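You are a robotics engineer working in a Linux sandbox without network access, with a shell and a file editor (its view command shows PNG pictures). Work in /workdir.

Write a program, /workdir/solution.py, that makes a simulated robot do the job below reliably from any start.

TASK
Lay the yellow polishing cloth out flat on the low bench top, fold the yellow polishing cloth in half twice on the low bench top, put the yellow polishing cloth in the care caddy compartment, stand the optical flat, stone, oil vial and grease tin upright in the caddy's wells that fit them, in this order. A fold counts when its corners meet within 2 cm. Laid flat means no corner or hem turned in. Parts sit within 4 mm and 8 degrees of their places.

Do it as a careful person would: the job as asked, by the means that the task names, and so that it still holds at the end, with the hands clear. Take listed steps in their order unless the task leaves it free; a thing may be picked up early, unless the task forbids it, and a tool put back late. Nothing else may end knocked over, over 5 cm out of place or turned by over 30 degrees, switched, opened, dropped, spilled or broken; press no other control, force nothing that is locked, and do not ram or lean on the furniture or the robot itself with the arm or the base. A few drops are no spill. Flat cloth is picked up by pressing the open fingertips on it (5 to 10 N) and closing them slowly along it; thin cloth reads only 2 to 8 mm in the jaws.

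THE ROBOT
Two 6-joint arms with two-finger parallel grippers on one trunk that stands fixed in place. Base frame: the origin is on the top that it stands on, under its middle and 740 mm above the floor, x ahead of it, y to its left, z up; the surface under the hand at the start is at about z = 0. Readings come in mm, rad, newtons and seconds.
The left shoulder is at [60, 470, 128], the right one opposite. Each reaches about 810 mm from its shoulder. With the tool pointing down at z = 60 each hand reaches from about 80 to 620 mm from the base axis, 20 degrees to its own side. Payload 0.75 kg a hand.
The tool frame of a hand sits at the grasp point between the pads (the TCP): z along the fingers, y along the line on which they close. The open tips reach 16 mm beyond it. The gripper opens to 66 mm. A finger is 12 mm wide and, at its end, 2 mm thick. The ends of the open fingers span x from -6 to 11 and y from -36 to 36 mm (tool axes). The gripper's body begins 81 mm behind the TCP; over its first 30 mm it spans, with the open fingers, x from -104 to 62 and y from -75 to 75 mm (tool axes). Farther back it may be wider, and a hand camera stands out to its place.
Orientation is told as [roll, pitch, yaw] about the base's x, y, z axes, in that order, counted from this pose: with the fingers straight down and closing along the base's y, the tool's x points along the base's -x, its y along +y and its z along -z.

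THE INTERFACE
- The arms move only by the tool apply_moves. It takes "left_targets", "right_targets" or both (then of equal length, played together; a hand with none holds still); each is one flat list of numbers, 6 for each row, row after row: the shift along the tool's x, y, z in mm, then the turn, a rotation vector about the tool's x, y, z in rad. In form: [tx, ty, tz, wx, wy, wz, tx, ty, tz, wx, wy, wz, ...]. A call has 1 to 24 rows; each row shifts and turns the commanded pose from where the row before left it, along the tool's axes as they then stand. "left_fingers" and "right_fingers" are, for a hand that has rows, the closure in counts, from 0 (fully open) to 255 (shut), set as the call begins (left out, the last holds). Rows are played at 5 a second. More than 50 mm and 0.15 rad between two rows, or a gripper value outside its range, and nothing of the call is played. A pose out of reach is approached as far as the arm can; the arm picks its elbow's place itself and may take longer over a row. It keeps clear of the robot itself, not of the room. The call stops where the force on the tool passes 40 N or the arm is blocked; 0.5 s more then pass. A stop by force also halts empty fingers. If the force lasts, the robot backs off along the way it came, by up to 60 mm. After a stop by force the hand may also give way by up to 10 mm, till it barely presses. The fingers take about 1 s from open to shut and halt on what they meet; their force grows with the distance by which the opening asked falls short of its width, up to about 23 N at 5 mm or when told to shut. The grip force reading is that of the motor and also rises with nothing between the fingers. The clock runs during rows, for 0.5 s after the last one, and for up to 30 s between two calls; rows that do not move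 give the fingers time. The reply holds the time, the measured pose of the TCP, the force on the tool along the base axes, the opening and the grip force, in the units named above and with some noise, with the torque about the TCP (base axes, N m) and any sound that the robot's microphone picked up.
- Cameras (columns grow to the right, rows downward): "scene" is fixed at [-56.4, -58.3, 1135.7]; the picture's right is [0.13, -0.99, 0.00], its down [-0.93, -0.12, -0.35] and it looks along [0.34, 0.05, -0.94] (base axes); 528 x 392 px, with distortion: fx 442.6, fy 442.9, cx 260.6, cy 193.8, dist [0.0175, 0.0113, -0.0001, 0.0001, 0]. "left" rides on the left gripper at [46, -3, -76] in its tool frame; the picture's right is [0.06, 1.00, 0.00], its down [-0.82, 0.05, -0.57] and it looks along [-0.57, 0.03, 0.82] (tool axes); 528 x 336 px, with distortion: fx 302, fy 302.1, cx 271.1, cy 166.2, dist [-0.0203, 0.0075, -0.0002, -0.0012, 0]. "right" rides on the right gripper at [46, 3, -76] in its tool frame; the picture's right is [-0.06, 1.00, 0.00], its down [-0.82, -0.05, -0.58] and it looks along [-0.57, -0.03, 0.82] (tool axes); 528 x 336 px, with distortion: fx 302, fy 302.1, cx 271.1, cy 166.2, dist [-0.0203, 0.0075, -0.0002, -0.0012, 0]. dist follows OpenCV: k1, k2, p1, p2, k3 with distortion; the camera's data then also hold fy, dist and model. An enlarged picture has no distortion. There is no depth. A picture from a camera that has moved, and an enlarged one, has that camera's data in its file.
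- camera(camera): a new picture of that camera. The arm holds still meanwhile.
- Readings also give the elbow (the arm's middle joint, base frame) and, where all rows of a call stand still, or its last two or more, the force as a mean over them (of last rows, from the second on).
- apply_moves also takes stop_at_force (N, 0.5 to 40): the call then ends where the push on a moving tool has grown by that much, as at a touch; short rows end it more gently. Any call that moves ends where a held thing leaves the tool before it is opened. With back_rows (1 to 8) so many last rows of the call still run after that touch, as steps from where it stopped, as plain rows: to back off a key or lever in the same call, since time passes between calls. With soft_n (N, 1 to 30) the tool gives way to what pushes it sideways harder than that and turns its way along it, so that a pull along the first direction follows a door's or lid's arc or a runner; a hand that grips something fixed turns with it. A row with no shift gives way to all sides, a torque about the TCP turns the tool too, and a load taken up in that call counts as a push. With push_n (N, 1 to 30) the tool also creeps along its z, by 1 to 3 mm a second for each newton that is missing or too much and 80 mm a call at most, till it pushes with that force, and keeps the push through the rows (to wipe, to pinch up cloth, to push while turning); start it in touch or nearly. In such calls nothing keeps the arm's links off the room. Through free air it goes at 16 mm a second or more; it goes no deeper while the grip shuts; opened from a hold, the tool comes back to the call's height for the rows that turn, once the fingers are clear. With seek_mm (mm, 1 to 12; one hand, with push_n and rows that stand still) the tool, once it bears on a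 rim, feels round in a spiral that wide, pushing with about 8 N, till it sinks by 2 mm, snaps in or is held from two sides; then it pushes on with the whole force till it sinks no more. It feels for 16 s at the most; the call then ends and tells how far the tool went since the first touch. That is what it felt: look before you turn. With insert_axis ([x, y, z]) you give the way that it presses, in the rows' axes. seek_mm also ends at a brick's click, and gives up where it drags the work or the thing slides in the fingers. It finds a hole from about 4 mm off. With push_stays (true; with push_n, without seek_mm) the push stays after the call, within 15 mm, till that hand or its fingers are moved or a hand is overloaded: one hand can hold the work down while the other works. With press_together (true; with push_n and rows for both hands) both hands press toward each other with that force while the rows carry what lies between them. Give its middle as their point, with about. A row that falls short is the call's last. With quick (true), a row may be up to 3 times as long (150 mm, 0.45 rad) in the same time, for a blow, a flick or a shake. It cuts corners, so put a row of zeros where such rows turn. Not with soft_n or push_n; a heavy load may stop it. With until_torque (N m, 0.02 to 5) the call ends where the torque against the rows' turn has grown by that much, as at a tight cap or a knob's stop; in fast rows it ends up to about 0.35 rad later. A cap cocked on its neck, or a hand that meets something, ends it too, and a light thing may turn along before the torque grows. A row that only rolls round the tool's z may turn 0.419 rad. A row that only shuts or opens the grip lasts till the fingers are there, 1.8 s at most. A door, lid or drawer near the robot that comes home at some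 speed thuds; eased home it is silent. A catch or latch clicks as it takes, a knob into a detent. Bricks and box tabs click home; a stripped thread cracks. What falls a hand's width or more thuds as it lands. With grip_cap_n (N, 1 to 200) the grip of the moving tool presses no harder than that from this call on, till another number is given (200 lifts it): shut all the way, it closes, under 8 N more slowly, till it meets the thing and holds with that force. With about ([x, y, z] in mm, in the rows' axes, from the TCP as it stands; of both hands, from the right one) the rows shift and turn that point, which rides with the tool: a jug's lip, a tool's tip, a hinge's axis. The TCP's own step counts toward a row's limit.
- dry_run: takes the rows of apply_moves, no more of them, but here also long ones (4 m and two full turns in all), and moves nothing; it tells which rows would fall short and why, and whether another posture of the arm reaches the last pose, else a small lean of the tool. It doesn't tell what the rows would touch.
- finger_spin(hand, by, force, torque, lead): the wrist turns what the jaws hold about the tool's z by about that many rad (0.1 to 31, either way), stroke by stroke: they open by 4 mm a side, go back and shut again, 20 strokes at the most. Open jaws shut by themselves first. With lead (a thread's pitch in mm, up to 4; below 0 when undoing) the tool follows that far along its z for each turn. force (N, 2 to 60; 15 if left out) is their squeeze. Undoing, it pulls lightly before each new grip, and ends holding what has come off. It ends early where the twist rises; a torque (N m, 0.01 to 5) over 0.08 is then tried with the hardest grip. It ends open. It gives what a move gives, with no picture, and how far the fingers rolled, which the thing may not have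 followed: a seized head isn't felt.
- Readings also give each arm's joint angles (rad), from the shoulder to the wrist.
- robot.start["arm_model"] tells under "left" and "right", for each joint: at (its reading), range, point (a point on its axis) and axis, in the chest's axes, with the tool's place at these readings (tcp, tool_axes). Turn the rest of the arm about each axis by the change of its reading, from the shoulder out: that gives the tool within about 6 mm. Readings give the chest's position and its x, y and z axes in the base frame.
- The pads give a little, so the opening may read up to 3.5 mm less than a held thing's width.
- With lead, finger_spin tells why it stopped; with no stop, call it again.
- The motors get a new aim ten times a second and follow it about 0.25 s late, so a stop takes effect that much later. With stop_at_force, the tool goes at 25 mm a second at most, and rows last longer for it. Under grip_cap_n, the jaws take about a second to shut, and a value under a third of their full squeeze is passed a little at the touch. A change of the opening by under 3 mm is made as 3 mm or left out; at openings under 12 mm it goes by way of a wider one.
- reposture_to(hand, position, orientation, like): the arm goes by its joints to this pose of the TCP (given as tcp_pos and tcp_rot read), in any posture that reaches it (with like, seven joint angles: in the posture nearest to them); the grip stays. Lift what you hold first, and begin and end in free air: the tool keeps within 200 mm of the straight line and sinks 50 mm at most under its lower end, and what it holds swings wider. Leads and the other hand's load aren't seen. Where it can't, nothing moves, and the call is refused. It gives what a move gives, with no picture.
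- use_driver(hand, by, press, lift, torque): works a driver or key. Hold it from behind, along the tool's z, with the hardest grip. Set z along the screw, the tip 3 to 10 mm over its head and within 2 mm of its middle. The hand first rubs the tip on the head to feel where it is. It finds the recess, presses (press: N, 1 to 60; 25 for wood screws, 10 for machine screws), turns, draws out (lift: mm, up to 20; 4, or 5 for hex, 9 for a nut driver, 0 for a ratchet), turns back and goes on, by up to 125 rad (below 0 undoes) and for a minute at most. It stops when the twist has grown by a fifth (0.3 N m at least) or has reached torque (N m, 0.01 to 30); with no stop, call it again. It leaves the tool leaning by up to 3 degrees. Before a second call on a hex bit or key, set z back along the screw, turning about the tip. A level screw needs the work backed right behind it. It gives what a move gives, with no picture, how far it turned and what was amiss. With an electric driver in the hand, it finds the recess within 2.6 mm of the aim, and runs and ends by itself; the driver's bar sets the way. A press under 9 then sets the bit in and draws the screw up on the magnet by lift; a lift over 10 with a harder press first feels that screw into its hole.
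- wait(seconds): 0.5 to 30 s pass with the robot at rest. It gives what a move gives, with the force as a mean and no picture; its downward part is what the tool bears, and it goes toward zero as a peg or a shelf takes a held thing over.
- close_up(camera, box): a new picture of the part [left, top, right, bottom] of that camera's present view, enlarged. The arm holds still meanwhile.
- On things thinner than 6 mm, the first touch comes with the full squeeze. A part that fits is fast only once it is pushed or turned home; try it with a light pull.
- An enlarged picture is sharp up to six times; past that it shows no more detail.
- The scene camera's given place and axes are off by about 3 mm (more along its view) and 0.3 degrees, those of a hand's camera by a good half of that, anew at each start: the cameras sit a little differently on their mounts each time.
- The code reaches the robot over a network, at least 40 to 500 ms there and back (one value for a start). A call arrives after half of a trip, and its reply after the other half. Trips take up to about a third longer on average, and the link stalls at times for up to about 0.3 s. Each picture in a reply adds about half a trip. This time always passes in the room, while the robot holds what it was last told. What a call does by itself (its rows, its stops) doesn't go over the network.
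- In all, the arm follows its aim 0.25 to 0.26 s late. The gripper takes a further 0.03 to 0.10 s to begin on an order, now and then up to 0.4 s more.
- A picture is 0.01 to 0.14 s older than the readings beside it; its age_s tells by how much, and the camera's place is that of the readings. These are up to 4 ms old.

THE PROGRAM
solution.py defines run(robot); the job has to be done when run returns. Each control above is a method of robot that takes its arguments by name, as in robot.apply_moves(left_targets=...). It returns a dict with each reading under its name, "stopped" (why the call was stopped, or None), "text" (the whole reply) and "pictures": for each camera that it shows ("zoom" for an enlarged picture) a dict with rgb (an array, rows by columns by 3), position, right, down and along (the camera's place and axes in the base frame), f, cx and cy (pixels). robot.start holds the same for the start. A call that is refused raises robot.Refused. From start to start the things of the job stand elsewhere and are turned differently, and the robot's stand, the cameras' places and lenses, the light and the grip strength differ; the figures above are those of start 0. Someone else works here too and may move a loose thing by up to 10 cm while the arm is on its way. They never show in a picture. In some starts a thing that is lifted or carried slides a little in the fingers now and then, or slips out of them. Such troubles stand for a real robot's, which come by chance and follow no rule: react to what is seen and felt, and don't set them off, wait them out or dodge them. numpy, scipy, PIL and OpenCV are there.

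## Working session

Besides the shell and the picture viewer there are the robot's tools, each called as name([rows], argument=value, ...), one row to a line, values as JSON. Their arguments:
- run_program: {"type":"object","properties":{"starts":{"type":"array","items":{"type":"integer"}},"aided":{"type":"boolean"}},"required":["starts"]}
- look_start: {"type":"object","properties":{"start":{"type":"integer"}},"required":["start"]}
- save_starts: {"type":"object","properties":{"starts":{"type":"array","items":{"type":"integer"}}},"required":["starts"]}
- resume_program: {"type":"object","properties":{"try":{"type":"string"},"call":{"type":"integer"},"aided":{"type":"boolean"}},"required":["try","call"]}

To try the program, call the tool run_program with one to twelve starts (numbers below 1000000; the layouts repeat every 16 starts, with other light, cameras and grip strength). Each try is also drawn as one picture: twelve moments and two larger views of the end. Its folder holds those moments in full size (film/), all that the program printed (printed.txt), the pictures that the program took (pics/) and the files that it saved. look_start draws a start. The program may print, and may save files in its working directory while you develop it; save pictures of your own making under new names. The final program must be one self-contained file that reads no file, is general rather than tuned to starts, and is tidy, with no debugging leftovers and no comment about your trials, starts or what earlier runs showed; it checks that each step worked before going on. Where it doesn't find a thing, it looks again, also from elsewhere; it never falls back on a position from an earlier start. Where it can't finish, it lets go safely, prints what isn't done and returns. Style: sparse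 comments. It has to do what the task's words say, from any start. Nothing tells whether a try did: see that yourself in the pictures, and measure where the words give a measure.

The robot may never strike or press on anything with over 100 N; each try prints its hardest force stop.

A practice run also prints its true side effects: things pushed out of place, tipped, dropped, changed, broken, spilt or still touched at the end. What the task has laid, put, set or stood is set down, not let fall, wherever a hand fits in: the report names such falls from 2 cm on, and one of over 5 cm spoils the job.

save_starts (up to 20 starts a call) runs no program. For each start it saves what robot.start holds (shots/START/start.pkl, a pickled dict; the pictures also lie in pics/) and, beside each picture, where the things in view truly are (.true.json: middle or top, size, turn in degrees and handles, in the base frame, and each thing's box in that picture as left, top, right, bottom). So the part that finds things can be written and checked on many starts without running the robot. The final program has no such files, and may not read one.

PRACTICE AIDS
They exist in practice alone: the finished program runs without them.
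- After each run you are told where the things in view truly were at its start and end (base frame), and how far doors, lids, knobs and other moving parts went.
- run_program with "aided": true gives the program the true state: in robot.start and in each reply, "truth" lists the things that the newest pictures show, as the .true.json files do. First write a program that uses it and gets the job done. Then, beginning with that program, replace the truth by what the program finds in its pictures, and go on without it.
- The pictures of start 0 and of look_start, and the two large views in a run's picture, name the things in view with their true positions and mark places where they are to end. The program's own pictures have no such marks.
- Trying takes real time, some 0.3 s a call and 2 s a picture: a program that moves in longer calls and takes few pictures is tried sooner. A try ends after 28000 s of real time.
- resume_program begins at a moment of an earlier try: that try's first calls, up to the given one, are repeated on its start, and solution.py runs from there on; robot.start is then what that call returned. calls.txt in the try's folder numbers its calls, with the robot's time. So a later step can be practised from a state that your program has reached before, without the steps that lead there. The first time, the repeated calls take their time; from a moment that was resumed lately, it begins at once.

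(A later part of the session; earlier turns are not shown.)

```bash
cd /workdir; cat src/20_see.py
```

```text
# ---------------------------------------------------------------- finding things

BENCH = Grid((0, -760), (720, 640), 4.0)
CADDY_HALF = vec(115, 150)
CADDY_TOP, CADDY_FLOOR = 22.0, 5.0
TRAY_MID, TRAY_HALF = vec(0, -35), 108.4
WELLS = {"flat": (vec(-84.1, 112), 23.3), "stone": (vec(-21.3, 112), vec(10.5, 26.5)),
         "vial": (vec(30.5, 112), 15.3), "tin": (vec(88.4, 112), 19.3)}


def white_of(view):
    """The bench top's colour in this picture."""
    top = BENCH.warp(view, view.rgb)[20:140, 70:320].reshape(-1, 3).astype(float)
    top = top[top.min(1) > 40]
    top = top[np.ptp(top, axis=1) < 0.3 * top.mean(1)]
    if len(top) < 30:
        return np.full(3, 200.0)
    return np.median(top[top.mean(1) >= np.percentile(top.mean(1), 40)], axis=0)


def hsv_of(view):
    return cv2.split(cv2.cvtColor((view.rgb / view.white).astype(np.float32), cv2.COLOR_RGB2HSV))


def yellow_in(view):
    hue, sat, val = hsv_of(view)
    return (hue >= 35) & (hue < 66) & (sat > 0.42) & (val > 0.16)


def rectangle(mid, half):
    return np.asarray(mid, float) + np.array([[-1, -1], [1, -1], [1, 1], [-1, 1]]) * half


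def circle(mid, radius, count=32):
    a = np.linspace(0, 2 * math.pi, count, endpoint=False)
    return np.asarray(mid, float) + radius * np.c_[np.cos(a), np.sin(a)]


def level(P, z=0.0):
    P = np.asarray(P, float)
    return np.concatenate([P[..., :2], np.full(P.shape[:-1] + (1,), z)], -1)


def flat_pose(x, y, yaw, z=0.0):
    return pose(vec(x, y, z), turn([0, 0, yaw]))


def yaw_of(T):
    return bearing(T[:3, 0])


def along_outline(polygon, spacing=6.0, skip=3.0):
    """Points on a counter-clockwise polygon's sides, and the sides' outward normals."""
    points, normals = [], []
    for a, b in zip(polygon, np.roll(polygon, -1, 0)):
        d, length = unit(b - a), norm(b - a)
        marks = np.linspace(skip, length - skip, max(2, int(length / spacing))) if length > 3 * skip else [length / 2]
        points += [a + d * s for s in marks]
        normals += [(d[1], -d[0])] * len(marks)
    return np.array(points), np.array(normals)


def best_match(layers, reach, yaws):
    """The level pose at which painted patterns fit top views best; layers are (top view, paint(grid, pose))."""
    n = math.ceil(reach / BENCH.cell)
    patch = Grid(-np.full(2, n * BENCH.cell), np.full(2, (n + 0.5) * BENCH.cell), BENCH.cell)
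    best = (-np.inf, None)
    for yaw in yaws:
        T = flat_pose(0, 0, yaw)
        score = sum(cv2.filter2D(top, -1, paint(patch, T).astype(np.float32), borderType=cv2.BORDER_CONSTANT)
                    for top, paint in layers)
        _, most, _, cell = cv2.minMaxLoc(score)
        if most > best[0]:
            best = (most, flat_pose(*BENCH.to_world(cell), yaw))
    return best[0] * BENCH.cell ** 2, best[1]


def edge_offsets(view, uv, normals, reach, darker=False):
    """How far (px) along each normal the strongest edge lies, and how strong it is."""
    steps = np.arange(-reach - 1, reach + 1.01, 0.5)
    path = (uv[:, None] + normals[:, None] * steps[:, None]).astype(np.float32)
    profile = np.sqrt(cv2.remap(view.rgb.astype(np.float32, copy=False), path[..., 0], path[..., 1], cv2.INTER_LINEAR))
    slope = ndimage.gaussian_filter1d(profile, 1.6, axis=1, order=1)
    strength = (np.maximum(-slope.sum(2), 0) / 1.7 if darker else np.linalg.norm(slope, axis=2))[:, 1:-1]
    steps = steps[1:-1]
    i = np.argmax(strength * np.exp(-0.5 * (steps / reach) ** 2), axis=1).clip(1, len(steps) - 2)
    a, b, c = (strength[np.arange(len(i)), i + k] for k in (-1, 0, 1))
    inside = ((path > 1) & (path < [view.w - 2, view.h - 2])).all((1, 2))
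    peak = (b >= a) & (b >= c) & inside
    return steps[i] + 0.25 * ((a - c) / np.minimum(a - 2 * b + c, -1e-6)).clip(-2, 2), b * peak


def fit_edges(views, edges, x, spread, reaches, darker=False):
    """Moves the parameters x till edges(x, view) -> (points, tangents, shifts by x) lie on the pictures' edges.

    Returns them with the share of points that found their edge."""
    start, x, share = np.array(x, float), np.array(x, float), 0.0
    for reach in reaches:
        rows, misses, total = [], [], 0
        for view in views:
            P, N, shift = edges(x, view)
            uv = view.project(P)
            keep = view.shows(uv) & ((P - view.eye) @ view.T[:3, 2] > 20)
            if keep.sum() < 4:
                continue
            P, N, shift, uv = P[keep], N[keep], shift[keep], uv[keep]
            tangent = view.project(P + N) - uv
            n = tangent[:, ::-1] * [1, -1] / np.linalg.norm(tangent, axis=1, keepdims=True).clip(1e-6)
            scale = np.median(view.K[0, 0] / ((P - view.eye) @ view.T[:3, 2]))
            offset, strength = edge_offsets(view, uv, n, max(2.0, reach * scale), darker)
            slopes = np.stack([((view.project(P + 0.01 * shift[:, k]) - uv) * n).sum(1) / 0.01
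                               for k in range(len(x))], 1)
            good = strength > 0.12
            rows.append(slopes[good] / scale)
            misses.append(offset[good] / scale)
            total += len(P)
        if not rows or sum(map(len, misses)) < 8:
            return x, 0.0
        A, y, step = np.vstack(rows), np.concatenate(misses), np.zeros(len(x))
        for _ in range(6):
            w = 4 / (1 + ((y - A @ step) / max(0.4, reach / 4)) ** 2)
            step = np.linalg.solve(A.T @ (A * w[:, None]) + np.diag(1 / np.square(spread)),
                                   A.T @ (w * y) + (start - x) / np.square(spread))
        x += step
        share = (abs(y - A @ step) < 0.8).sum() / total
    return x, share


def well_outline(name):
    mid, size = WELLS[name]
    return rectangle(mid, size) if name == "stone" else circle(mid, size, 40)


def paint_caddy(grid, T, wood):
    place = lambda polygon: apply(T, level(polygon))
    holes = grid.fill(place(rectangle(TRAY_MID, TRAY_HALF)))
    wells = sum(grid.fill(place(well_outline(name))) for name in WELLS)
    top = grid.fill(place(rectangle((0, 0), CADDY_HALF))) - 1.0 * holes - wells
    around = grid.fill(place(rectangle((0, 0), CADDY_HALF + 16))) - top - holes - wells
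    return 2 * top - 0.4 * holes - 2 * wells if wood else holes + 2 * wells - top - around


def guess_caddy(view, expected=None):
    """The caddy's rough pose. Near where it is expected, a part of it is enough."""
    hue, sat, val = hsv_of(view)
    wood = ((hue > 8) & (hue < 35) & (val > 0.5)) * np.clip((sat - 0.05) / 0.1, 0, 1)
    lining = np.maximum(((hue > 66) & (hue < 190) & (val < 0.65)) * np.clip((sat - 0.04) / 0.08, 0, 1), yellow_in(view))
    near, yaws, enough = True, np.radians(np.arange(0, 360, 4)), 40000
    if expected is not None:
        near = BENCH.fill(apply(expected, level(rectangle((0, 0), CADDY_HALF + 40))))
        yaws, enough = yaw_of(expected) + np.radians(np.arange(-20, 21, 2)), 8000
    layers = [(BENCH.warp(view, image.astype(np.float32), CADDY_TOP) * near, lambda g, T, w=image is wood: paint_caddy(g, T, w))
              for image in (wood, lining)]
    score, T = best_match(layers, 215, yaws)
    return T if score > enough else None


def fit_caddy(views, T, filled=(), reaches=(9, 6, 3, 2, 1.5), stretch=1e-4):
    """Fits the caddy to the rims of its empty hollows and its far sides; returns its pose, the fit's share and its scale."""
    hollows = [rectangle(TRAY_MID, TRAY_HALF)] + [well_outline(name) for name in WELLS if name not in filled]
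    rims, normals = (np.vstack(a) for a in zip(*(along_outline(hollow, 4.0, 2.0) for hollow in hollows)))
    sides, outward = along_outline(rectangle((0, 0), CADDY_HALF), 4.0, 10.0)

    def edges(x, view):
        M = flat_pose(*x[:3])
        far = ((apply(inv(M), view.eye)[:2] - sides) * outward).sum(1) < 0
        P, N = (level(np.vstack(a)) @ M[:3, :3].T for a in ((rims, sides[far]), (normals, outward[far])))
        return (x[3] * P + at(x, CADDY_TOP), np.cross(UP, N),
                np.stack([P * 0 + (1, 0, 0), P * 0 + (0, 1, 0), np.cross(UP, P), P], 1))

    x, share = fit_edges(views, edges, [*T[:2, 3], yaw_of(T), 1.0], (10, 10, 0.1, stretch), reaches, darker=True)
    return flat_pose(*x[:3]), share, x[3]


class Outline:
    """The cloth's outline on the bench."""

    def __init__(self, view, z=2.0):
        self.view, self.grid = view, Grid((-40, -760), (740, 640), 1.0)
        yellow = self.grid.warp(view, yellow_in(view).astype(np.float32), z) > 0.5
        mask = cv2.morphologyEx(yellow.astype(np.uint8), cv2.MORPH_CLOSE, disc(2))
        contours = cv2.findContours(mask, cv2.RETR_EXTERNAL, cv2.CHAIN_APPROX_NONE)[0]
        contour = max(contours, key=cv2.contourArea, default=None)
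        self.area = 0.0 if contour is None else cv2.contourArea(contour)
        if self.area < 500:
            return
        self.mask = cv2.drawContours(np.zeros_like(mask), [contour], 0, 1, -1)
        P = ndimage.gaussian_filter1d(self.grid.to_world(contour[:, 0]), 1.0, axis=0, mode="wrap")
        P = np.vstack([P, P[:1]])[::1 if cv2.contourArea(P.astype(np.float32), True) > 0 else -1]
        run = np.r_[0, np.cumsum(np.linalg.norm(np.diff(P, axis=0), axis=1))]
        self.points = np.c_[tuple(np.interp(np.arange(0, run[-1]), run, P[:, k]) for k in (0, 1))]
        self.mid = self.grid.to_world(np.argwhere(self.mask).mean(0)[::-1])

    def covers(self, P):
        return self.grid.sample(self.mask, P) > 0.5

    def angles(self, near, far):
        """The inner angle at each point, between the stretches from near to far mm on either side."""
        a, b = (np.roll(self.points, k * far, 0) - np.roll(self.points, k * near, 0) for k in (-1, 1))
        return (np.arctan2(b[:, 1], b[:, 0]) - np.arctan2(a[:, 1], a[:, 0])) % (2 * math.pi), a, b

    def lying_flat(self):
        """Where the outline casts no shade, as a hem on the bench does not and a fold does."""
        along = np.roll(self.points, -4, 0) - np.roll(self.points, 4, 0)
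        out = along[:, ::-1] * [1, -1] / np.linalg.norm(along, axis=1, keepdims=True).clip(1e-6)
        grey = (self.grid.warp(self.view, self.view.rgb) / self.view.white).mean(2).astype(np.float32)
        near = np.median([self.grid.sample(grey, self.points + out * d) for d in (4, 5, 6, 7)], axis=0)
        gap = cv2.distanceTransform(1 - self.mask, cv2.DIST_L2, 3)
        bare = ((gap > 16) & (gap < 50) & (grey > 0.7)).astype(np.float32)
        bench = cv2.blur(grey * bare, (81, 81)) / (cv2.blur(bare, (81, 81)) + 1e-6)
        shade = 1 - near / self.grid.sample(bench, self.points).clip(0.5)
        return np.clip((0.14 - ndimage.median_filter(shade, 15, mode="wrap")) / 0.08, 0, 1)

    def hem(self, i, way, flat, wobble=5.0):
        """The stretch of outline that runs straight and flat from point i."""
        order = (i + way * np.arange(min(len(self.points) // 2, 335))) % len(self.points)
        P, flat, end = self.points[order], flat[order], 30
        for k in range(30, len(P), 3):
            d = unit(P[k] - P[0])
            if abs((P[:k] - P[0]) @ [d[1], -d[0]]).max() > wobble + 0.025 * k:
                break
            if flat[:k].mean() > 0.6 and (flat[k - 20:k].mean() > 0.5 or k > 270):
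                end = k
        return P[:end]

    def tips(self):
        """The outline's convex corners, with how much (0 to 1) each looks like one of the cloth's own."""
        close, wide = self.angles(0, 9)[0], self.angles(0, 24)[0]
        sides, a, _ = self.angles(5, 30)
        bend, flat, found = close + wide, self.lying_flat(), []
        for i in np.flatnonzero((bend == ndimage.minimum_filter1d(bend, 41, mode="wrap")) & (wide < 2.5)):
            lying = [flat[(i + way * np.arange(4, 34)) % len(flat)].mean() for way in (1, -1)]
            doubt = 2.5 * abs(sides[i] - math.pi / 2) + 3.3 * max(close[i], 1.5) - 0.9 * min(lying) - 2.1 * max(lying)
            own = 1 / (1 + math.exp(doubt - 5.5))
            found.append({"at": self.points[i], "angle": sides[i], "own": own,
                          "inward": turn([0, 0, sides[i] / 2])[:2, :2] @ unit(a[i]),
                          "hems": {way: self.hem(i, way, flat) for way in (1, -1)}})
        return found

    def apex(self, way=0):
        """If the cloth lies doubled along a diagonal, the index of the point where its other two corners are.

        Of a blunt apex, way picks the end from which the outline is to be followed."""
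        P = self.points
        a, b = P[4 * np.array(np.unravel_index(np.linalg.norm(P[::4, None] - P[::4], axis=2).argmax(), (len(P[::4]),) * 2))]
        along = unit(b - a)
        height = (P - a) @ [along[1], -along[0]]
        side = np.sign(height[abs(height).argmax()])
        if norm(b - a) < 340 or (side * height).max() < 110 or (side * height).min() < -70:
            return None
        return (side * (height + 0.5 * way * (P - a) @ along)).argmax()

    def quadrangle(self):
        """Where the outline's four sides meet, counter-clockwise from the near right, and how far the cloth stays from there."""
        box = cv2.boxPoints(cv2.minAreaRect(self.points.astype(np.float32))).astype(float)
        lines = []
        for a, b in zip(box, np.roll(box, -1, 0)):
            d, length = unit(b - a), norm(b - a)
            s, off = (self.points - a) @ d, abs((self.points - a) @ [d[1], -d[0]])
            side = self.points[(s > 0.15 * length) & (s < 0.85 * length) & (off < 30)]
            line = cv2.fitLine(side.astype(np.float32), cv2.DIST_HUBER, 1.0, 0.01, 0.001).ravel() if len(side) > 20 else (*d, *a)
            lines.append(np.cross([line[2], line[3], 1.0], [line[2] + line[0], line[3] + line[1], 1.0]))
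        meet = np.cross(np.roll(lines, 1, 0), lines)
        corners = meet[:, :2] / np.where(abs(meet[:, 2:]) > 0.1, meet[:, 2:], 0.1)
        corners = np.array(sorted(corners, key=lambda corner: bearing(corner - self.mid)))
        return corners, np.linalg.norm(self.points - corners[:, None], axis=2).min(1)

    def layer_corners(self, sides, z):
        """The corners that show where a folded cloth's hems end in these directions: the top layer's, and any that stick out."""
        light = np.log(self.grid.warp(self.view, self.view.rgb, z)[..., :2].sum(2) + 1.0) - 0.3 * (self.mask == 0)
        reach = self.points @ np.transpose(sides)
        outermost, lines = (reach @ [[1, 3], [3, 1]]).argmax(0), []
        corner = np.linalg.solve(sides, reach[outermost].max(0))
        along, offsets, slopes = np.arange(8.0, 70.0), np.arange(-8.0, 44.0, 0.5), np.arange(-0.24, 0.25, 0.02)
        for u, n in (sides, sides[::-1]):
            P = corner - along[:, None] * u - (offsets[:, None, None] + slopes[:, None] * (along - 40))[..., None] * n
            shade = self.grid.sample(light, P - 1.2 * n) - self.grid.sample(light, P + 1.2 * n)
            shade = np.minimum(np.median(shade, 2), 0.15 * np.tanh(shade / 0.15).mean(2))
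            best = shade.max(1)
            i = np.flatnonzero((best == ndimage.maximum_filter1d(best, 11)) & (best >= min(0.045, best.max())))[-1]
            lines.append(np.cross(*level(P[i, shade[i].argmax(), [0, -1]], 1.0)))
        top, bend = np.cross(*lines), self.angles(0, 5)[0]
        sharp = (bend == ndimage.minimum_filter1d(bend, 11, mode="wrap")) & (bend < 2.3)
        sharp[outermost] = True
        return np.vstack([top[:2] / top[2], self.points[sharp & (np.linalg.norm(self.points - corner, axis=1) < 70)]])

    def hold_near(self, tip, toward, span):
        """Where fingers span mm apart, closing across the direction toward, find cloth near this tip."""
        side, offsets = vec(-toward[1], toward[0]), np.arange(-90.0, 91.0)
        for inset in range(20, 80, 2):
            line = tip + inset * toward + offsets[:, None] * side
            room = ndimage.minimum_filter1d(self.covers(line).astype(np.uint8), int(span) + 4) > 0
            room &= abs(offsets) < span / 2
            if room.any():
                return line[room][np.argmin(abs(offsets[room]))]
        return tip + 40 * toward


def low_rays(view, near):
    """Rays to the lowest tips of the hanging cloth, the lowest first; near is a point about under it."""
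    mask = cv2.morphologyEx(yellow_in(view).astype(np.uint8), cv2.MORPH_OPEN, np.ones((2, 2), np.uint8))
    contours = cv2.findContours(mask, cv2.RETR_EXTERNAL, cv2.CHAIN_APPROX_NONE)[0]
    uv = max(contours, key=cv2.contourArea, default=np.zeros((0, 1, 2)))[:, 0].astype(float)
    if len(uv) < 120:
        return []
    rays, ahead = view.rays(ndimage.gaussian_filter1d(uv, 1.5, axis=0, mode="wrap")), unit(at(near - view.eye, 0))
    P = view.eye + rays * ((near - view.eye) @ ahead / (rays @ ahead))[:, None]
    z = P[:, 2]
    low = np.flatnonzero((z == ndimage.minimum_filter1d(z, 41, mode="wrap")) & (z < z.min() + 45))
    return [(view.eye, P[i]) for i in low[np.argsort(z[low])]]


def crossing(a, b):
    """Where two rays, each given by two points, pass closest, and by how much they miss."""
    u, v = unit(a[1] - a[0]), unit(b[1] - b[0])
    s, t = np.linalg.lstsq(np.c_[u, -v], b[0] - a[0], rcond=None)[0]
    p, q = a[0] + s * u, b[0] + t * v
    return (p + q) / 2, norm(p - q)
```

```bash
cd /workdir; cat src/25_parts.py; cat dev/r1.py dev/r2.py
```

```text
# ---------------------------------------------------------------- finding the parts

PARTS = ("flat", "stone", "vial", "tin")
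HALF = {"flat": vec(22, 22, 16), "stone": vec(9, 25, 17), "vial": vec(14, 14, 36), "tin": vec(18, 18, 18)}
BOARD_HALF = vec(130, 40, 9)
# Coloured bands: colour, radius, lower and upper end, and whether each end's face shows that colour.
BANDS = {"flat": [("dark", 21.4, -15.4, 15.4, True, True)], "stone": [("red", None, -17.0, 17.0, True, True)],
         "vial": [("blue", 13.8, -14.5, 9.8, False, False), ("yellow", 8.5, 20.8, 35.3, False, True)],
         "tin": [("green", 18.0, -2.0, 17.0, False, True)]}
SLIDE, SLIDE_AND_TILT = np.eye(6)[[0, 1, 5]], np.eye(6)


def tint(view, colour):
    """How much (0 to 1) each pixel has of this colour."""
    r, g, b = cv2.split(cv2.GaussianBlur((view.rgb / view.white).astype(np.float32), (0, 0), 0.6))
    value, lo, hi = {"red": (np.minimum(r - g, r - 2 * g + b) / (r + 0.05), 0.1, 0.36),
                     "green": ((g - np.maximum(r, b)) / (g + 0.05), 0.06, 0.33),
                     "blue": ((b - np.maximum(r, g)) / (b + 0.05), 0.12, 0.42),
                     "yellow": ((np.minimum(r, g) - b) / (r + 0.05), 0.18, 0.52),
                     "dark": (-np.log((r + g + b) / 3 + 0.02), 0.25, 2.0)}[colour]
    return np.clip((value - lo) / (hi - lo), 0, 1)


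def layers_of(name, views):
    """One picture for each view and band, bright where the band's colour is."""
    layers = []
    for view in views:
        for band in BANDS[name]:
            layer = copy.copy(view)
            layer.band, layer.tint, layer.rgb_seen = band, tint(view, band[0]), view.rgb
            layer.rgb = np.dstack([255 * layer.tint ** 2] * 3)
            layers.append(layer)
    return layers


def rim_of(name, band, eye):
    """Points, tangents and outward directions of a band's outline as seen from eye, in the part's frame."""
    _, radius, low, high, *faces = band
    pieces, marks = [], np.linspace(0.1, 0.9, 7)[:, None]
    if radius is None:
        half = HALF[name] - 0.4
        for k, (s, t) in ((k, st) for k in range(3) for st in ((1, 1), (1, -1), (-1, 1), (-1, -1))):
            run, a, b = np.roll(np.eye(3), -k, 0) * [[1], [s], [t]]
            if (eye @ a > half @ abs(a)) != (eye @ b > half @ abs(b)):
                pieces.append(((a + b + run * (2 * marks - 1)) * half, run, a + b))
    else:
        toward, spread = bearing(eye), math.acos(min(1.0, radius / max(norm(eye[:2]), 1e-6)))
        for s in (-1, 1) if spread > 0.3 else ():
            out = heading(toward + s * spread)
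            pieces.append((radius * out + UP * (low + (high - low) * marks), UP, out))
        for z, sign, coloured in zip((low, high), (-1, 1), faces):
            behind = coloured and sign * (eye[2] - z) > 0
            a = np.linspace(-0.93, 0.93, 14) * (math.pi - spread if behind else spread) + toward + math.pi * behind
            out = np.c_[np.cos(a), np.sin(a), 0 * a]
            pieces.append((radius * out + z * UP, np.cross(UP, out), out if behind else sign * UP))
    P, D, out = (np.vstack([np.broadcast_to(piece[k], piece[0].shape) for piece in pieces]) for k in range(3))
    return P, D * np.where((np.cross(D, out) * (eye - P)).sum(1) > 0, 1, -1)[:, None]


def contrasts(name, layers, T, shifts, reach):
    """How well (0 to 1) the part's outline follows its colour's edges, at this pose moved by each shift."""
    total, count = 0.0, 0
    for layer in layers:
        P, D = rim_of(name, layer.band, apply(inv(T), layer.eye))
        P, D = apply(T, P), D @ T[:3, :3].T
        uv = layer.project(P)
        keep = layer.shows(uv) & (P[:, 2] > layer.floor)
        if keep.any():
            n = (layer.project(P + D) - uv)[keep, ::-1] * [1, -1]
            n *= max(1.5, reach * layer.scale(T[:3, 3])) / np.linalg.norm(n, axis=1, keepdims=True).clip(1e-6)
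            moves = layer.project(T[:3, 3] + shifts) - layer.project(T[:3, 3])
            inner, outer = (cv2.remap(layer.tint, (uv[keep] + s * n + moves[:, None]).astype(np.float32), None,
                                      cv2.INTER_LINEAR, borderMode=cv2.BORDER_REPLICATE) for s in (-1, 1))
            total = total + np.clip((inner - outer) / (0.17 if name == "flat" else 0.6), -0.5, 1).sum(1)
            count += keep.sum()
    return np.zeros(len(shifts)) + total / max(count, 30 if layers[0].floor < 0 else 14)


def contrast(name, layers, T):
    return contrasts(name, layers, T, np.zeros((1, 3)), 1.2)[0]


def refine(name, layers, T, reaches, free):
    """Fits the part's pose; the rows of free are the shifts and turns that it may make."""
    def moved(x):
        x = x @ free
        return pose(T[:3, 3] + x[:3], turn(x[3:]) @ T[:3, :3])

    def edges(x, layer):
        M = moved(x)
        P, D = rim_of(name, layer.band, apply(inv(M), layer.eye))
        keep = apply(M, P)[:, 2] > layer.floor
        P = P[keep] @ M[:3, :3].T
        return P + M[:3, 3], D[keep] @ M[:3, :3].T, free[:, :3] + np.cross(free[:, 3:], P[:, None])

    return moved(fit_edges(layers, edges, np.zeros(len(free)), abs(free) @ [15, 15, 15, 0.5, 0.5, 0.5], reaches, darker=True)[0])


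def blob_score(name, layers, P):
    """How much the pictures show a patch of the part's colour and size, clear of its surround, at these points."""
    total, seen = 0.0, 0.0
    for layer in layers:
        size = {"dark": 20.0, "red": 19.0, "green": 16.0, "blue": 14.0, "yellow": 9.0}[layer.band[0]] * layer.scale(P.mean(0))
        image = layer.tint
        if name == "flat":
            glare = (layer.rgb_seen > np.minimum(1.1 * layer.white, 235)).all(2).astype(np.uint8)
            glare = cv2.dilate(cv2.morphologyEx(glare, cv2.MORPH_OPEN, disc(size / 5)), disc(size / 6))
            image = np.maximum(np.clip(1.75 * image - 0.2, 0, 1), glare)
        image = cv2.GaussianBlur(image, (0, 0), 0.4 * size)
        uv = layer.project(P)
        samples = [ndimage.map_coordinates(image, (uv + d).T[::-1], order=1, mode="nearest")
                   for d in np.vstack([(0, 0), circle((0, 0), 2.1 * size, 10)])]
        ring = np.sort(samples[1:], axis=0)
        weight = layer.shows(uv) * (0.4 if layer.band[0] == "yellow" else 1.0)
        total, seen = total + weight * (samples[0] - (ring[-3] + ring.mean(0)) / 2), seen + weight
    return total / np.maximum(seen, 0.75 * np.max(seen) + 1e-6)


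def hull_of(name):
    half = HALF[name]
    rim = rectangle((0, 0), half[:2]) if name == "stone" else circle((0, 0), half[0], 16)
    return np.vstack([level(rim, -half[2]), level(rim, half[2])])


def height_of(name, R):
    """How far the part reaches below its middle when turned so."""
    if name == "stone":
        return abs(R[2]) @ HALF[name]
    return HALF[name][0] * norm(R[2, :2]) + HALF[name][2] * abs(R[2, 2])


def postures(name):
    """Ways in which the part may rest squarely, and ways in which it may lean."""
    def spun(tilts, count, full=math.pi):
        return [turn([0, 0, full * k / count]) @ turn(np.radians([*t, 0])) for t in tilts for k in range(count)]

    if name == "stone":
        return spun([(0, 0), (0, 90), (90, 0)], 18), spun([(0, 45), (0, -45), (40, 0), (-40, 0)], 6)
    if name == "flat":
        return spun([(0, 0)], 1) + spun([(0, 90)], 18), spun([(0, 30), (0, 60)], 10, 2 * math.pi)
    return (spun([(0, 0), (0, 180)], 1) + spun([(0, 90)], 36, 2 * math.pi),
            spun([(0, 35), (0, 65), (0, 120)], 10, 2 * math.pi))


def fit_part(name, views, near, floors=(0.0, 2 * BOARD_HALF[2])):
    """The pose of the part that the first view shows about at near, and how well it fits all the views."""
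    layers, ray = layers_of(name, views), near - views[0].eye
    band = UP * sum(BANDS[name][0][2:4]) / 2
    shifts = level(Grid((-18, -18), (19, 19), 1.5).points().reshape(-1, 2))
    resting, leaning_ways = postures(name)
    kinds = [([(R, floor + height_of(name, R)) for R in resting for floor in floors], SLIDE, 0.1)]
    if len(views) > 1:
        kinds.append(([(R, z) for R in leaning_ways for z in (22.0, 28.0, 34.0)], SLIDE_AND_TILT, 0.0))
    fits = []
    for ways, free, bonus in kinds:
        trials = []
        for R, z in ways:
            T = pose(near - R @ band + (z + (R @ band)[2] - near[2]) * ray / ray[2], R)
            scores = contrasts(name, layers, T, shifts, 2.0)
            trials.append((scores.max(), shifted(T, shifts[scores.argmax()])))
        for _, T in sorted(trials, key=lambda trial: -trial[0])[:5]:
            T = refine(name, layers, T, (2.5, 2, 1.5) if free is SLIDE else (5, 4, 3, 2, 1.5), free)
            fits.append((contrast(name, layers, T), bonus, T))
    quality, _, T = max(fits, key=lambda fit: fit[0] + fit[1])
    return T, quality


def glass_up(views, T):
    """Above 0 if the flat's glass is at its upper end, below 0 if at the other, 0 if no picture tells."""
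    votes = 0.0
    for view, end in ((v, e) for v in views for e in (1, -1)):
        facing = unit(view.eye - apply(T, 15.5 * end * UP)) @ T[:3, 2] * end
        rings = [view.project(apply(T, level(circle((0, 0), r, 24), 15.5 * end))) for r in (13.0, 19.6)]
        shown = view.shows(rings[0]) & view.shows(rings[1])
        if facing > 0.25 and shown.sum() >= 12:
            inner, rim = (ndimage.map_coordinates(view.rgb[..., 1] + 8.0, uv[shown].T[::-1], order=1) for uv in rings)
            votes += end * facing * np.clip(np.median(np.log(inner / rim)) - 0.055, -0.05, 0.1)
    return votes


def spots_of(name, views, allowed, count=4):
    """The likeliest places of the part among the allowed cells of the bench, each with the view that shows it best."""
    P = level(BENCH.points()[allowed], 25.0)
    score, best = np.zeros(BENCH.shape), np.zeros((len(views), len(P)))
    for k, view in enumerate(views):
        shown = ((P - view.eye) @ view.T[:3, 2] > 60) & view.shows(view.project(P))
        if shown.any():
            best[k, shown] = blob_score(name, layers_of(name, [view]), P[shown])
    score[allowed] = best.max(0)
    peaks = np.flatnonzero(((score == ndimage.maximum_filter(score, 11)) & (score > 0.03))[allowed])
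    return [(P[i], views[best[:, i].argmax()]) for i in peaks[np.argsort(-score[allowed][peaks])][:count]]


def paint_board(grid, T):
    inner, outer = (grid.fill(apply(T, level(rectangle((0, 0), BOARD_HALF[:2] + d)))) for d in (0, 24))
    return 2.0 * inner - outer


def guess_board(view):
    r, g, b = cv2.split(cv2.blur((view.rgb / view.white).astype(np.float32), (3, 3)))
    slate = ((b - r) / (g + 0.05) > 0.05) & (g > 0.42) & (g < 0.82)
    top = BENCH.warp(view, slate.astype(np.float32) - 0.3 * (g > 0.82), 2 * BOARD_HALF[2]).astype(np.float32)
    top *= BENCH.points()[..., 0] > 40
    score, T = best_match([(top, paint_board)], 165, np.radians(np.arange(0, 180, 4)))
    return T if score > 8000 else None


def fit_board(views, T, reaches=(10, 6, 3, 2)):
    P, N = along_outline(rectangle((0, 0), BOARD_HALF[:2]), 4.0, 10.0)

    def edges(x, view):
        M = flat_pose(*x)
        out = level(N) @ M[:3, :3].T
        Q = apply(M, level(P))
        Q[:, 2] = 2 * BOARD_HALF[2] * (((view.eye - Q) * out).sum(1) < 0)
        return Q, np.cross(UP, out), np.stack([Q * 0 + (1, 0, 0), Q * 0 + (0, 1, 0), np.cross(UP, Q - M[:3, 3])], 1)

    x, share = fit_edges(views, edges, [*T[:2, 3], yaw_of(T)], (10, 10, 0.1), reaches, darker=True)
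    return flat_pose(*x), share
from c1 import *
R='../runs/085_start67/pics/'
sc=load(R+'009_scene.png'); W=white_of(sc); print(W)
from scipy import ndimage
z=[load(p) for p in sorted(glob.glob(R+'0[12]*_zoom.png'))]
g=guess_caddy.__call__
sc.white=W; T=guess_caddy(sc); v=load(R+'008_zoom.png'); print(fit_caddy([v],T,stretch=0.01)[1:])
sp=Speckles(z,Grid((0,-560),(680,600)))
print(sp.known.mean())
for n in (33,37,41,45,49,52):
    v=load(R+'%03d_left.png'%n)
    for reach in (32,45,60):
        m=sp.matches(v,reach)
        k=0
        if len(m)>=4:
            a=cv2.estimateAffine2D(m[:,:2].copy(),m[:,2:].copy(),ransacReprojThreshold=2.0)[1].ravel()>0; k=a.sum()
            print(n,reach,len(m),k,(m[a,2:]-m[a,:2]).mean(0),(m[a,2:]-m[a,:2]).std(0))
        else: print(n,reach,len(m))
from c1 import *
exec(open('dry.py').read().replace("exec(compile(open('/workdir/solution.py').read(),'solution.py','exec'))",""))
R='../runs/085_start56/pics/'
sc=load(R+'648_scene.png'); W=white_of(load(R+'009_scene.png')); sc.white=W
z=[load(R+'%d_zoom.png'%k) for k in range(649,670)]
for v in z: v.white=W
rig=Rig(Robot(8)); bench=Bench(rig)
bench.caddy=guess_caddy(sc); v=load(R+'613_zoom.png'); bench.caddy=fit_caddy([v],bench.caddy)[0]; print(bench.caddy[:3,3])
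bench.board=flat_pose(249,346,math.radians(78))
for spot,view,T,q in bench.spots('flat',z): print(spot,T[:3,3],T[:3,2],q)
P = BENCH.points()
allowed = (P[..., 0] < 680) & (P[..., 1] < 600) & (np.linalg.norm(P, axis=2) > 70)
for arm in rig.arm.values(): allowed &= np.linalg.norm(P - arm.shoulder[:2], axis=2) > 120
for spot,view in spots_of('flat',z,allowed,10):
    view=copy.copy(view); view.floor=bench.sill(spot)
    print(spot,blob_score('flat',layers_of('flat',[view]),spot[None]),fit_part('flat',[view],spot,bench.floors(spot))[1])
bench.parts={'stone':flat_pose(242,312,math.radians(78),35),'vial':flat_pose(303,415,0,54),'tin':flat_pose(247,367,0,36)}
parts=Parts(bench)
for R_ in (np.eye(3),turn([math.pi,0,0])):
    bench.parts['flat']=pose(vec(248,546,16),R_)
    try:
        p=parts.plan_staging('flat'); print(p[0],p[1][:3,2],p[3][:3,2:].T)
        bench.parts['flat']=p[3]; p=parts.plan_staging('flat'); print(p[0],p[1][:3,2],p[3][:3,2:].T)
    except Failed as e: print(e)
print(parts.viewpoints(vec(248,546,25))[0])
```

```bash
cd /workdir; cat src/50_parts.py src/60_run.py
```

```text
# ---------------------------------------------------------------- standing the parts in their wells

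STAGE = vec(275, 0)
HOVER = 55.0
JOB_TIME = CLOTH_TIME + 600
LEANS = np.arange(-0.675, 0.91, 0.075)


def backed(T, by):
    return shifted(T, -by * T[:3, 2])


def is_upright(T):
    return T[2, 2] > 0.97


def grasps(name, T):
    """Poses that grip the part, each with the part's width there and a drawback."""
    half, axis = HALF[name], T[:3, 2]
    if name == "stone":
        lines = [(T[:3, k], 2 * half[k], 0.1 * k + abs(T[2, k])) for k in range(3) if abs(T[2, k]) < 0.6]
    elif is_upright(T):
        lines = [(heading(a), 2 * half[0], 0.0) for a in np.radians(np.arange(0, 180, 15))]
    else:
        across = [unit(np.cross(axis, UP))] if axis[2] > -0.97 else [heading(a) for a in range(3)]
        lines = [(line, 2 * half[0], 0.0) for line in across]
        lines += [(axis, 2 * half[2], 1.0)] * int(abs(axis[2]) < 0.1 and name != "vial")
    for (line, width, drawback), side, lean in itertools.product(lines, (1, -1), LEANS[1::2] if is_upright(T) else LEANS):
        y, z = side * line, unit(line[2] * line - UP)
        R = turn(-lean * y) @ np.column_stack([np.cross(y, z), y, z])
        if is_upright(T):
            tip = T[:3, 3] + UP * (max(20.0, half[2]) - half[2] + 6 * math.cos(lean)) + 6 * R[:, 2]
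            yield tip_pose(tip, R), width, drawback + 0.5 * abs(lean)
            continue
        room = T[2, 3] - 3 - 5 * abs(R[2, 0]) - abs(line[2]) * (width / 2 + 8)
        deepest = min(8.0, (min(room, height_of(name, T[:3, :3]) - 3 - 5 * abs(R[2, 0]))) / -R[2, 2])
        for depth in (deepest, deepest - 6, deepest - 11):
            if depth > -4:
                yield tip_pose(T[:3, 3] + depth * R[:, 2], R), width, drawback + 0.5 * abs(lean) + 0.12 * (deepest - depth)


def hide(view, points):
    outline = cv2.convexHull(view.project(points).clip(-2000, 2000).round().astype(np.int32))
    view.hidden = view.hidden | (cv2.dilate(cv2.fillConvexPoly(np.zeros(view.hidden.shape, np.uint8), outline, 1), disc(5)) > 0)


def sight(name, view, T, reach, free):
    """Finds the part anew within reach of where it was; returns its pose and how well it fits."""
    layers = layers_of(name, [view])
    shifts = Grid((-reach, -reach), (reach + 1, reach + 1)).points().reshape(-1, 2) @ free[:2, :3]
    T = shifted(T, shifts[(contrasts(name, layers, T, shifts, 1.5) - 0.004 * np.linalg.norm(shifts, axis=1)).argmax()])
    T = refine(name, layers, T, (3, 2, 1.5, 1), free)
    return T, contrast(name, layers, T)


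class Parts:
    def __init__(self, bench):
        self.bench, self.rig = bench, bench.rig
        self.random, self.whim, self.holder, self.taken_from = np.random.default_rng(0), 0.0, None, None

    def zoom(self, P, half):
        return self.rig.zoom(np.vstack([level(rectangle(P[:2], half), z) for z in (0, 80)]))

    def viewpoints(self, P):
        """The hand that can look at this place from two sides, and its poses for that."""
        heights = self.bench.heights()
        for hand in sorted(HANDS, key=lambda h: norm((P - self.rig.arm[h].shoulder)[:2])):
            arm = self.rig.arm[hand]
            poses = [stretch_to(arm, at(P - 55 * heading(yaw), 112), pointing_down(yaw)) for yaw in np.radians(np.arange(0, 360, 15))]
            poses = [T for T in poses if ease(arm, [T]) > 0.04 and norm((T[:3, 3] - arm.shoulder)[:2]) > 195
                     and clearance(heights, T, FULL_OPEN) > 8]
            if poses:
                off = self.whim * self.random.normal()
                return hand, [min(poses, key=lambda T: abs(arm.inverse(T)[0][5] - roll - off)) for roll in (-1.1, 1.1)]
        return None, []

    def find(self, name):
        """Looks for the part where it was and then everywhere, and fits its pose from three sides."""
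        bench, rig = self.bench, self.rig
        bench.overview()
        last = bench.parts.pop(name, None)
        searches = [] if last is None else [lambda: [self.zoom(last[:3, 3], 70)],
                                            lambda: rig.tiles(last[:2, 3] - 150, last[:2, 3] + 150, 260)]
        for search in searches + [lambda: rig.tiles((40, -700), (660, 580), 300)]:
            for spot, view, T, _ in list(bench.spots(name, search())):
                hand, poses = self.viewpoints(spot)
                views = [view]
                for pose_ in poses:
                    rig.travel({hand: pose_}, 128, fingers={hand: FULL_OPEN})
                    views.append(rig.look(hand))
                for view in views:
                    view.floor = bench.sill(spot)
                T, quality = fit_part(name, views, spot, bench.floors(spot))
                if quality > 0.5:
                    bench.parts[name] = self.top_up(name, T, views)
                    return bench.parts[name]
            bench.overview()
        raise Failed("the %s is not to be seen" % name)

    def top_up(self, name, T, views):
        """Settles which end is the top, for parts whose outline does not tell."""
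        if name in ("flat", "stone"):
            board = self.bench.board
            away = 0.0 if board is None else unit(at(board[:3, :3] @ (apply(inv(board), T[:3, 3]) / BOARD_HALF ** 2), 0)) @ T[:3, 2]
            glass = glass_up(views, T) if name == "flat" else 0.0
            if 100 * glass + 2 * T[2, 2] + 0.5 * away < 0:
                return T @ pose(0, turn([0, math.pi, 0]))
        return T

    def rating(self, hand, T, width, heights):
        """How well the hand gets to this grip, or None if it does not."""
        arm, hover = self.rig.arm[hand], backed(T, HOVER)
        comfort = ease(arm, [T, hover, shifted(T, 60 * UP)])
        if comfort <= 0:
            return None
        gap = min(clearance(heights, T, min(width + 16, FULL_OPEN)), clearance(heights, hover, FULL_OPEN) + 3)
        if gap > 1:
            return 5 * comfort + min(gap, 14) / 14 - 0.1 * abs(arm.inverse(T)[0][5]) + self.whim * self.random.random()

    def best_move(self, name, goals, heights, steady=False):
        """The hand, grip, width and goal with which the part is best taken and set down."""
        T, around, picks, best = self.bench.parts[name], self.bench.heights(name), [], (-np.inf,)
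        for hand, (grip, width, drawback) in itertools.product(HANDS, list(grasps(name, T))):
            tilted = [(goal @ inv(T) @ grip)[2, :3] for goal in goals[:1]]
            if not goals or abs(tilted[0][1]) > 0.2 or tilted[0][2] > (-0.9 if steady else -0.55):
                continue
            rating = self.rating(hand, grip, width, around)
            if rating is not None:
                picks.append((rating - drawback, hand, grip, width))
        for score, hand, grip, width in sorted(picks, key=lambda pick: -pick[0])[:24]:
            for goal in goals:
                place = goal @ inv(T) @ grip
                rating = self.rating(hand, place, width - 6, heights)
                if rating is not None and score + rating - 0.5 * math.acos(min(1.0, -place[2, 2])) > best[0]:
                    best = (score + rating - 0.5 * math.acos(min(1.0, -place[2, 2])), hand, grip, width, goal)
        return best[1:]

    def plan_seating(self, name):
        if not is_upright(self.bench.parts[name]):
            return None
        yaws = np.radians(np.arange(0, 360, 180 if name == "stone" else 15))
        return self.best_move(name, [self.bench.well(name, yaw) for yaw in yaws], self.bench.heights(name, "caddy"), True)

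    def handy(self, name, T):
        """Whether the part stands, or lies so that a hand can take it at the slant needed to stand it up."""
        slanted = [grip for grip, _, _ in grasps(name, T) if -0.8 < grip[:3, 2] @ T[:3, 2] < -0.72]
        return is_upright(T) or any(ease(arm, [grip, backed(grip, HOVER)]) > 0.1 for arm in self.rig.arm.values() for grip in slanted)

    def plan_staging(self, name):
        """A move to the free middle of the bench that stands the part up, or else lays it there more handily."""
        T, P = self.bench.parts[name], MAP.points()
        wanted = STAGE + 60 * self.whim * self.random.normal(size=2)
        score = np.minimum(self.bench.room(name), 130) - 0.4 * np.linalg.norm(P - wanted, axis=2)
        spot = P[np.unravel_index(score.argmax(), score.shape)]
        tilt = math.acos(np.clip(T[2, 2], -1, 1))
        across = T[:3, 1] if tilt > 2.9 else unit(np.cross(T[:3, 2], UP))
        for by in (tilt, 0.0) if tilt < 1.85 else (tilt - math.pi / 2, 0.0):
            R = turn(across * by) @ T[:3, :3]
            goals = [pose(at(spot, height_of(name, R)), turn(yaw * UP) @ R) for yaw in np.radians(np.arange(0, 360, 20))]
            plan = self.best_move(name, [goal for goal in goals if self.handy(name, goal)], self.bench.heights(name))
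            if plan:
                return plan
        raise Failed("the %s cannot be gripped where it is" % name)

    def holds(self, hand, width):
        return abs(self.rig.width(hand) - width + 1.5) < 4.5

    def take(self, name, hand, grip, width):
        """Grips the part; returns where it sits in the hand, or None if it was not where it had been seen."""
        rig, T = self.rig, self.bench.parts[name]
        rig.park(other(hand))
        rig.travel({hand: backed(grip, HOVER)}, 140, fingers={hand: FULL_OPEN})
        view = rig.look(hand)
        view.floor = self.bench.sill(T[:3, 3])
        seen, quality = sight(name, view, T, 8, SLIDE)
        if quality < 0.45:
            return None
        grip = seen @ inv(T) @ grip
        opening = min(width + 16, FULL_OPEN)
        if not rig.lower({hand: grip}, (36, 18, 7, 0), -grip[:3, 2], fingers={hand: opening}):
            rig.grip({hand: 0}, 5)
            if self.holds(hand, width):
                self.holder, held = hand, inv(rig.where(hand)) @ seen
                held[1, 3] = 0.0
                return self.in_hand(name, hand, held, SLIDE, 0.0)
        self.release(hand, opening)
        return None

    def release(self, hand, opening):
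        rig, self.holder = self.rig, None
        rig.grip({hand: min(opening, FULL_OPEN)}, 3)
        rig.follow({hand: [rig.within_reach(hand, shifted(backed(rig.where(hand), HOVER), 12 * UP))]}, 14)

    def abandon(self):
        """Lets a part that is still held down till it rests, and lets go."""
        hand = self.holder
        if hand:
            for _ in range(3):
                self.rig.press({hand: [None] * 24}, 4)
            self.release(hand, FULL_OPEN)

    def carry(self, name, hand, held, goal):
        """Brings the part to the goal, as low as the things on the way allow."""
        rig, heights, hull = self.rig, self.bench.heights(name), apply(held, hull_of(name))
        end = goal @ inv(held)
        for height in np.arange(max(rig.where(hand)[2, 3] + 20, end[2, 3]), 200, 12):
            way = rig.route({hand: end}, height)[hand][:-1]
            marks = [between(A, B, s) for A, B in zip(way, way[1:]) for s in (0, 0.25, 0.5, 0.75)]
            if all(clearance(heights, T, rig.width(hand)) > 7 and gap_over(heights, apply(T, hull), 12) > 7
                   and apply(T, hull)[:, 2].min() > 10 for T in marks):
                break
        rig.follow({hand: way[:1]}, 14)
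        try:
            rig.travel({hand: end}, height, 28)
        except Failed:
            if rig.width(hand) > 8:
                raise

    def in_hand(self, name, hand, held, free, gain):
        """Where the part sits in the hand: as before, unless the camera shows a place that fits better by gain."""
        view = self.rig.look(hand)
        T = self.rig.where(hand)
        before = contrast(name, layers_of(name, [view]), T @ held)
        seen, quality = sight(name, view, T @ held, 8 if gain else 2, free)
        return inv(T) @ seen if quality > max(0.55 + gain, before + gain) else held

    def set_down(self, name, hand, held, width, goal):
        rig = self.rig
        self.carry(name, hand, held, shifted(goal, 22 * UP))
        holding = self.holds(hand, width)
        if holding:
            x, y, z = rig.where(hand)[:3, :3].T
            held = self.in_hand(name, hand, held, np.array([[*x, 0, 0, 0], [*z, 0, 0, 0], [0, 0, 0, *y]]), 0.15)
            rig.lower({hand: goal @ inv(held)}, (12, 4, 0, -1))
        self.bench.parts[name] = goal
        self.release(hand, width + 20)
        return holding

    def sink(self, hand, T):
        """Lets the hand down to the pose, feeling for the well if the part bears on its rim."""
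        rig, down = self.rig, (-T[2, :3]).tolist()
        above = lambda: (rig.where(hand) - T)[2, 3]
        for _ in range(3):
            before = above()
            rig.play({hand: [None] * 10}, push_n=4, insert_axis=down)
            if above() < 2 or above() > before - 2:
                break
        if above() > 4:
            rig.play({hand: [None] * 5}, push_n=8, seek_mm=4, insert_axis=down)
        return above() < 8

    def insert(self, name, hand, held, width, goal):
        """Puts the part in its well, which it finds from the hand; returns whether it went down to the floor."""
        rig, bench, depth = self.rig, self.bench, CADDY_TOP - CADDY_FLOOR
        self.carry(name, hand, held, shifted(goal, (depth + 20) * UP))
        if not self.holds(hand, width):
            self.release(hand, FULL_OPEN)
            return False
        view = rig.look(hand)
        for other_name, T in {**bench.parts, name: rig.where(hand) @ held}.items():
            if norm(T[:3, 3] - goal[:3, 3]) < 200:
                hide(view, apply(T, hull_of(other_name)))
        caddy, share, _ = fit_caddy([view], bench.caddy, bench.filled, (5, 3, 2, 1.2))
        seen = caddy @ inv(bench.caddy) @ goal
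        if share > 0.25 and norm((seen - goal)[:3, 3]) < 9:
            T = seen @ inv(held)
            rig.lower({hand: T}, (depth + 12, depth + 7, depth + 3))
            if self.sink(hand, T) and self.holds(hand, width):
                bench.parts[name] = goal
                self.release(hand, width + 8)
                return True
        rig.follow({hand: [rig.within_reach(hand, shifted(rig.where(hand), 40 * UP))]}, 14)
        self.set_down(name, hand, held, width, self.taken_from)
        return False

    def seated(self, name):
        """Whether the scene camera shows the part upright on its well's floor."""
        well = self.bench.well(name)
        view = self.zoom(well[:3, 3], 50)
        view.floor = CADDY_TOP + 2
        T, quality = sight(name, view, well, 6, SLIDE)
        # The dark flat hardly stands out from its well; if it does not show, the push to the floor has to tell.
        if name == "flat" and quality < 0.25:
            return True
        return quality > (0.25 if name == "flat" else 0.4) and norm((T - well)[:3, 3]) < 4.5

    def seat(self, name):
        bench, staged = self.bench, False
        for attempt in range(9):
            self.rig.check_time(JOB_TIME)
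            self.whim = min(0.2 * max(attempt - 2, 0), 0.8)
            if not staged:
                T = self.find(name)
                if is_upright(T) and norm((T - bench.well(name))[:3, 3] * (1, 1, 0.5)) < 4:
                    return bench.filled.append(name)
            plan = self.plan_seating(name)
            if plan:
                bench.find_caddy()
                plan = self.plan_seating(name)
            hand, grip, width, goal = plan or self.plan_staging(name)
            self.taken_from, staged = bench.parts[name], False
            held = self.take(name, hand, grip, width)
            if held is None:
                continue
            if not plan:
                staged = self.set_down(name, hand, held, width, goal) and is_upright(goal)
            elif self.insert(name, hand, held, width, goal):
                bench.find_caddy()
                if self.seated(name):
                    return bench.filled.append(name)
        raise Failed("the %s is not in its well" % name)


# ---------------------------------------------------------------- the job

TROUBLE = (Failed, ValueError, IndexError, cv2.error)
GOALS = {"cloth": "cloth laid flat, folded and put in the compartment", **{name: name + " in its well" for name in PARTS},
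         "caddy": "caddy in its place"}


def clear(rig, put_down):
    """Sets down whatever the hands hold, and takes them off the bench."""
    def back_off():
        for hand in HANDS:
            rig.grip({hand: FULL_OPEN}, 5)
            rig.call("apply_moves", **{hand + "_targets": [*(25 * rig.reading(hand)[2, :3]), 0, 0, 0] * 3})

    for way_out in (put_down, put_down, back_off):
        try:
            way_out()
            return rig.park()
        except TROUBLE as trouble:
            print("Trouble while clearing the bench:", trouble)


def persist(rig, step, tries, put_down=lambda: None):
    """Repeats a step, which returns False or raises Failed if it did not work."""
    reason = None
    for _ in range(tries):
        try:
            if step() is not False:
                return
            reason = "it did not come out right"
        except TROUBLE as trouble:
            print("Trouble:", trouble)
            reason = trouble
            clear(rig, put_down)
    raise Failed(reason)


def run(robot):
    rig = Rig(robot)
    bench = Bench(rig)
    parts, done = Parts(bench), set()

    def seat_all():
        for name in PARTS:
            if name not in done:
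                persist(rig, lambda: parts.seat(name), 3, parts.abandon)
                done.add(name)

    def bring_back():
        bench.slide_caddy(lambda: bench.home)
        done.add("caddy")
        if "cloth" in done and not cloth.still_stowed():
            done.discard("cloth")
        bench.filled = [name for name in bench.filled if parts.seated(name)]
        done.difference_update(set(PARTS) - set(bench.filled))

    try:
        persist(rig, bench.calibrate, 3)
        persist(rig, bench.survey, 3)
        cloth = Cloth(bench)
        try:
            persist(rig, cloth.put_away, 60, cloth.abandon)
            done.add("cloth")
            seat_all()
        finally:
            persist(rig, bring_back, 3)
        seat_all()
    except (Failed, OutOfTime) as failure:
        print("Stopped:", failure)
    clear(rig, parts.abandon)
    undone = [words for key, words in GOALS.items() if key not in done]
    print("Not done: " + "; ".join(undone) if undone else "Done.")
```

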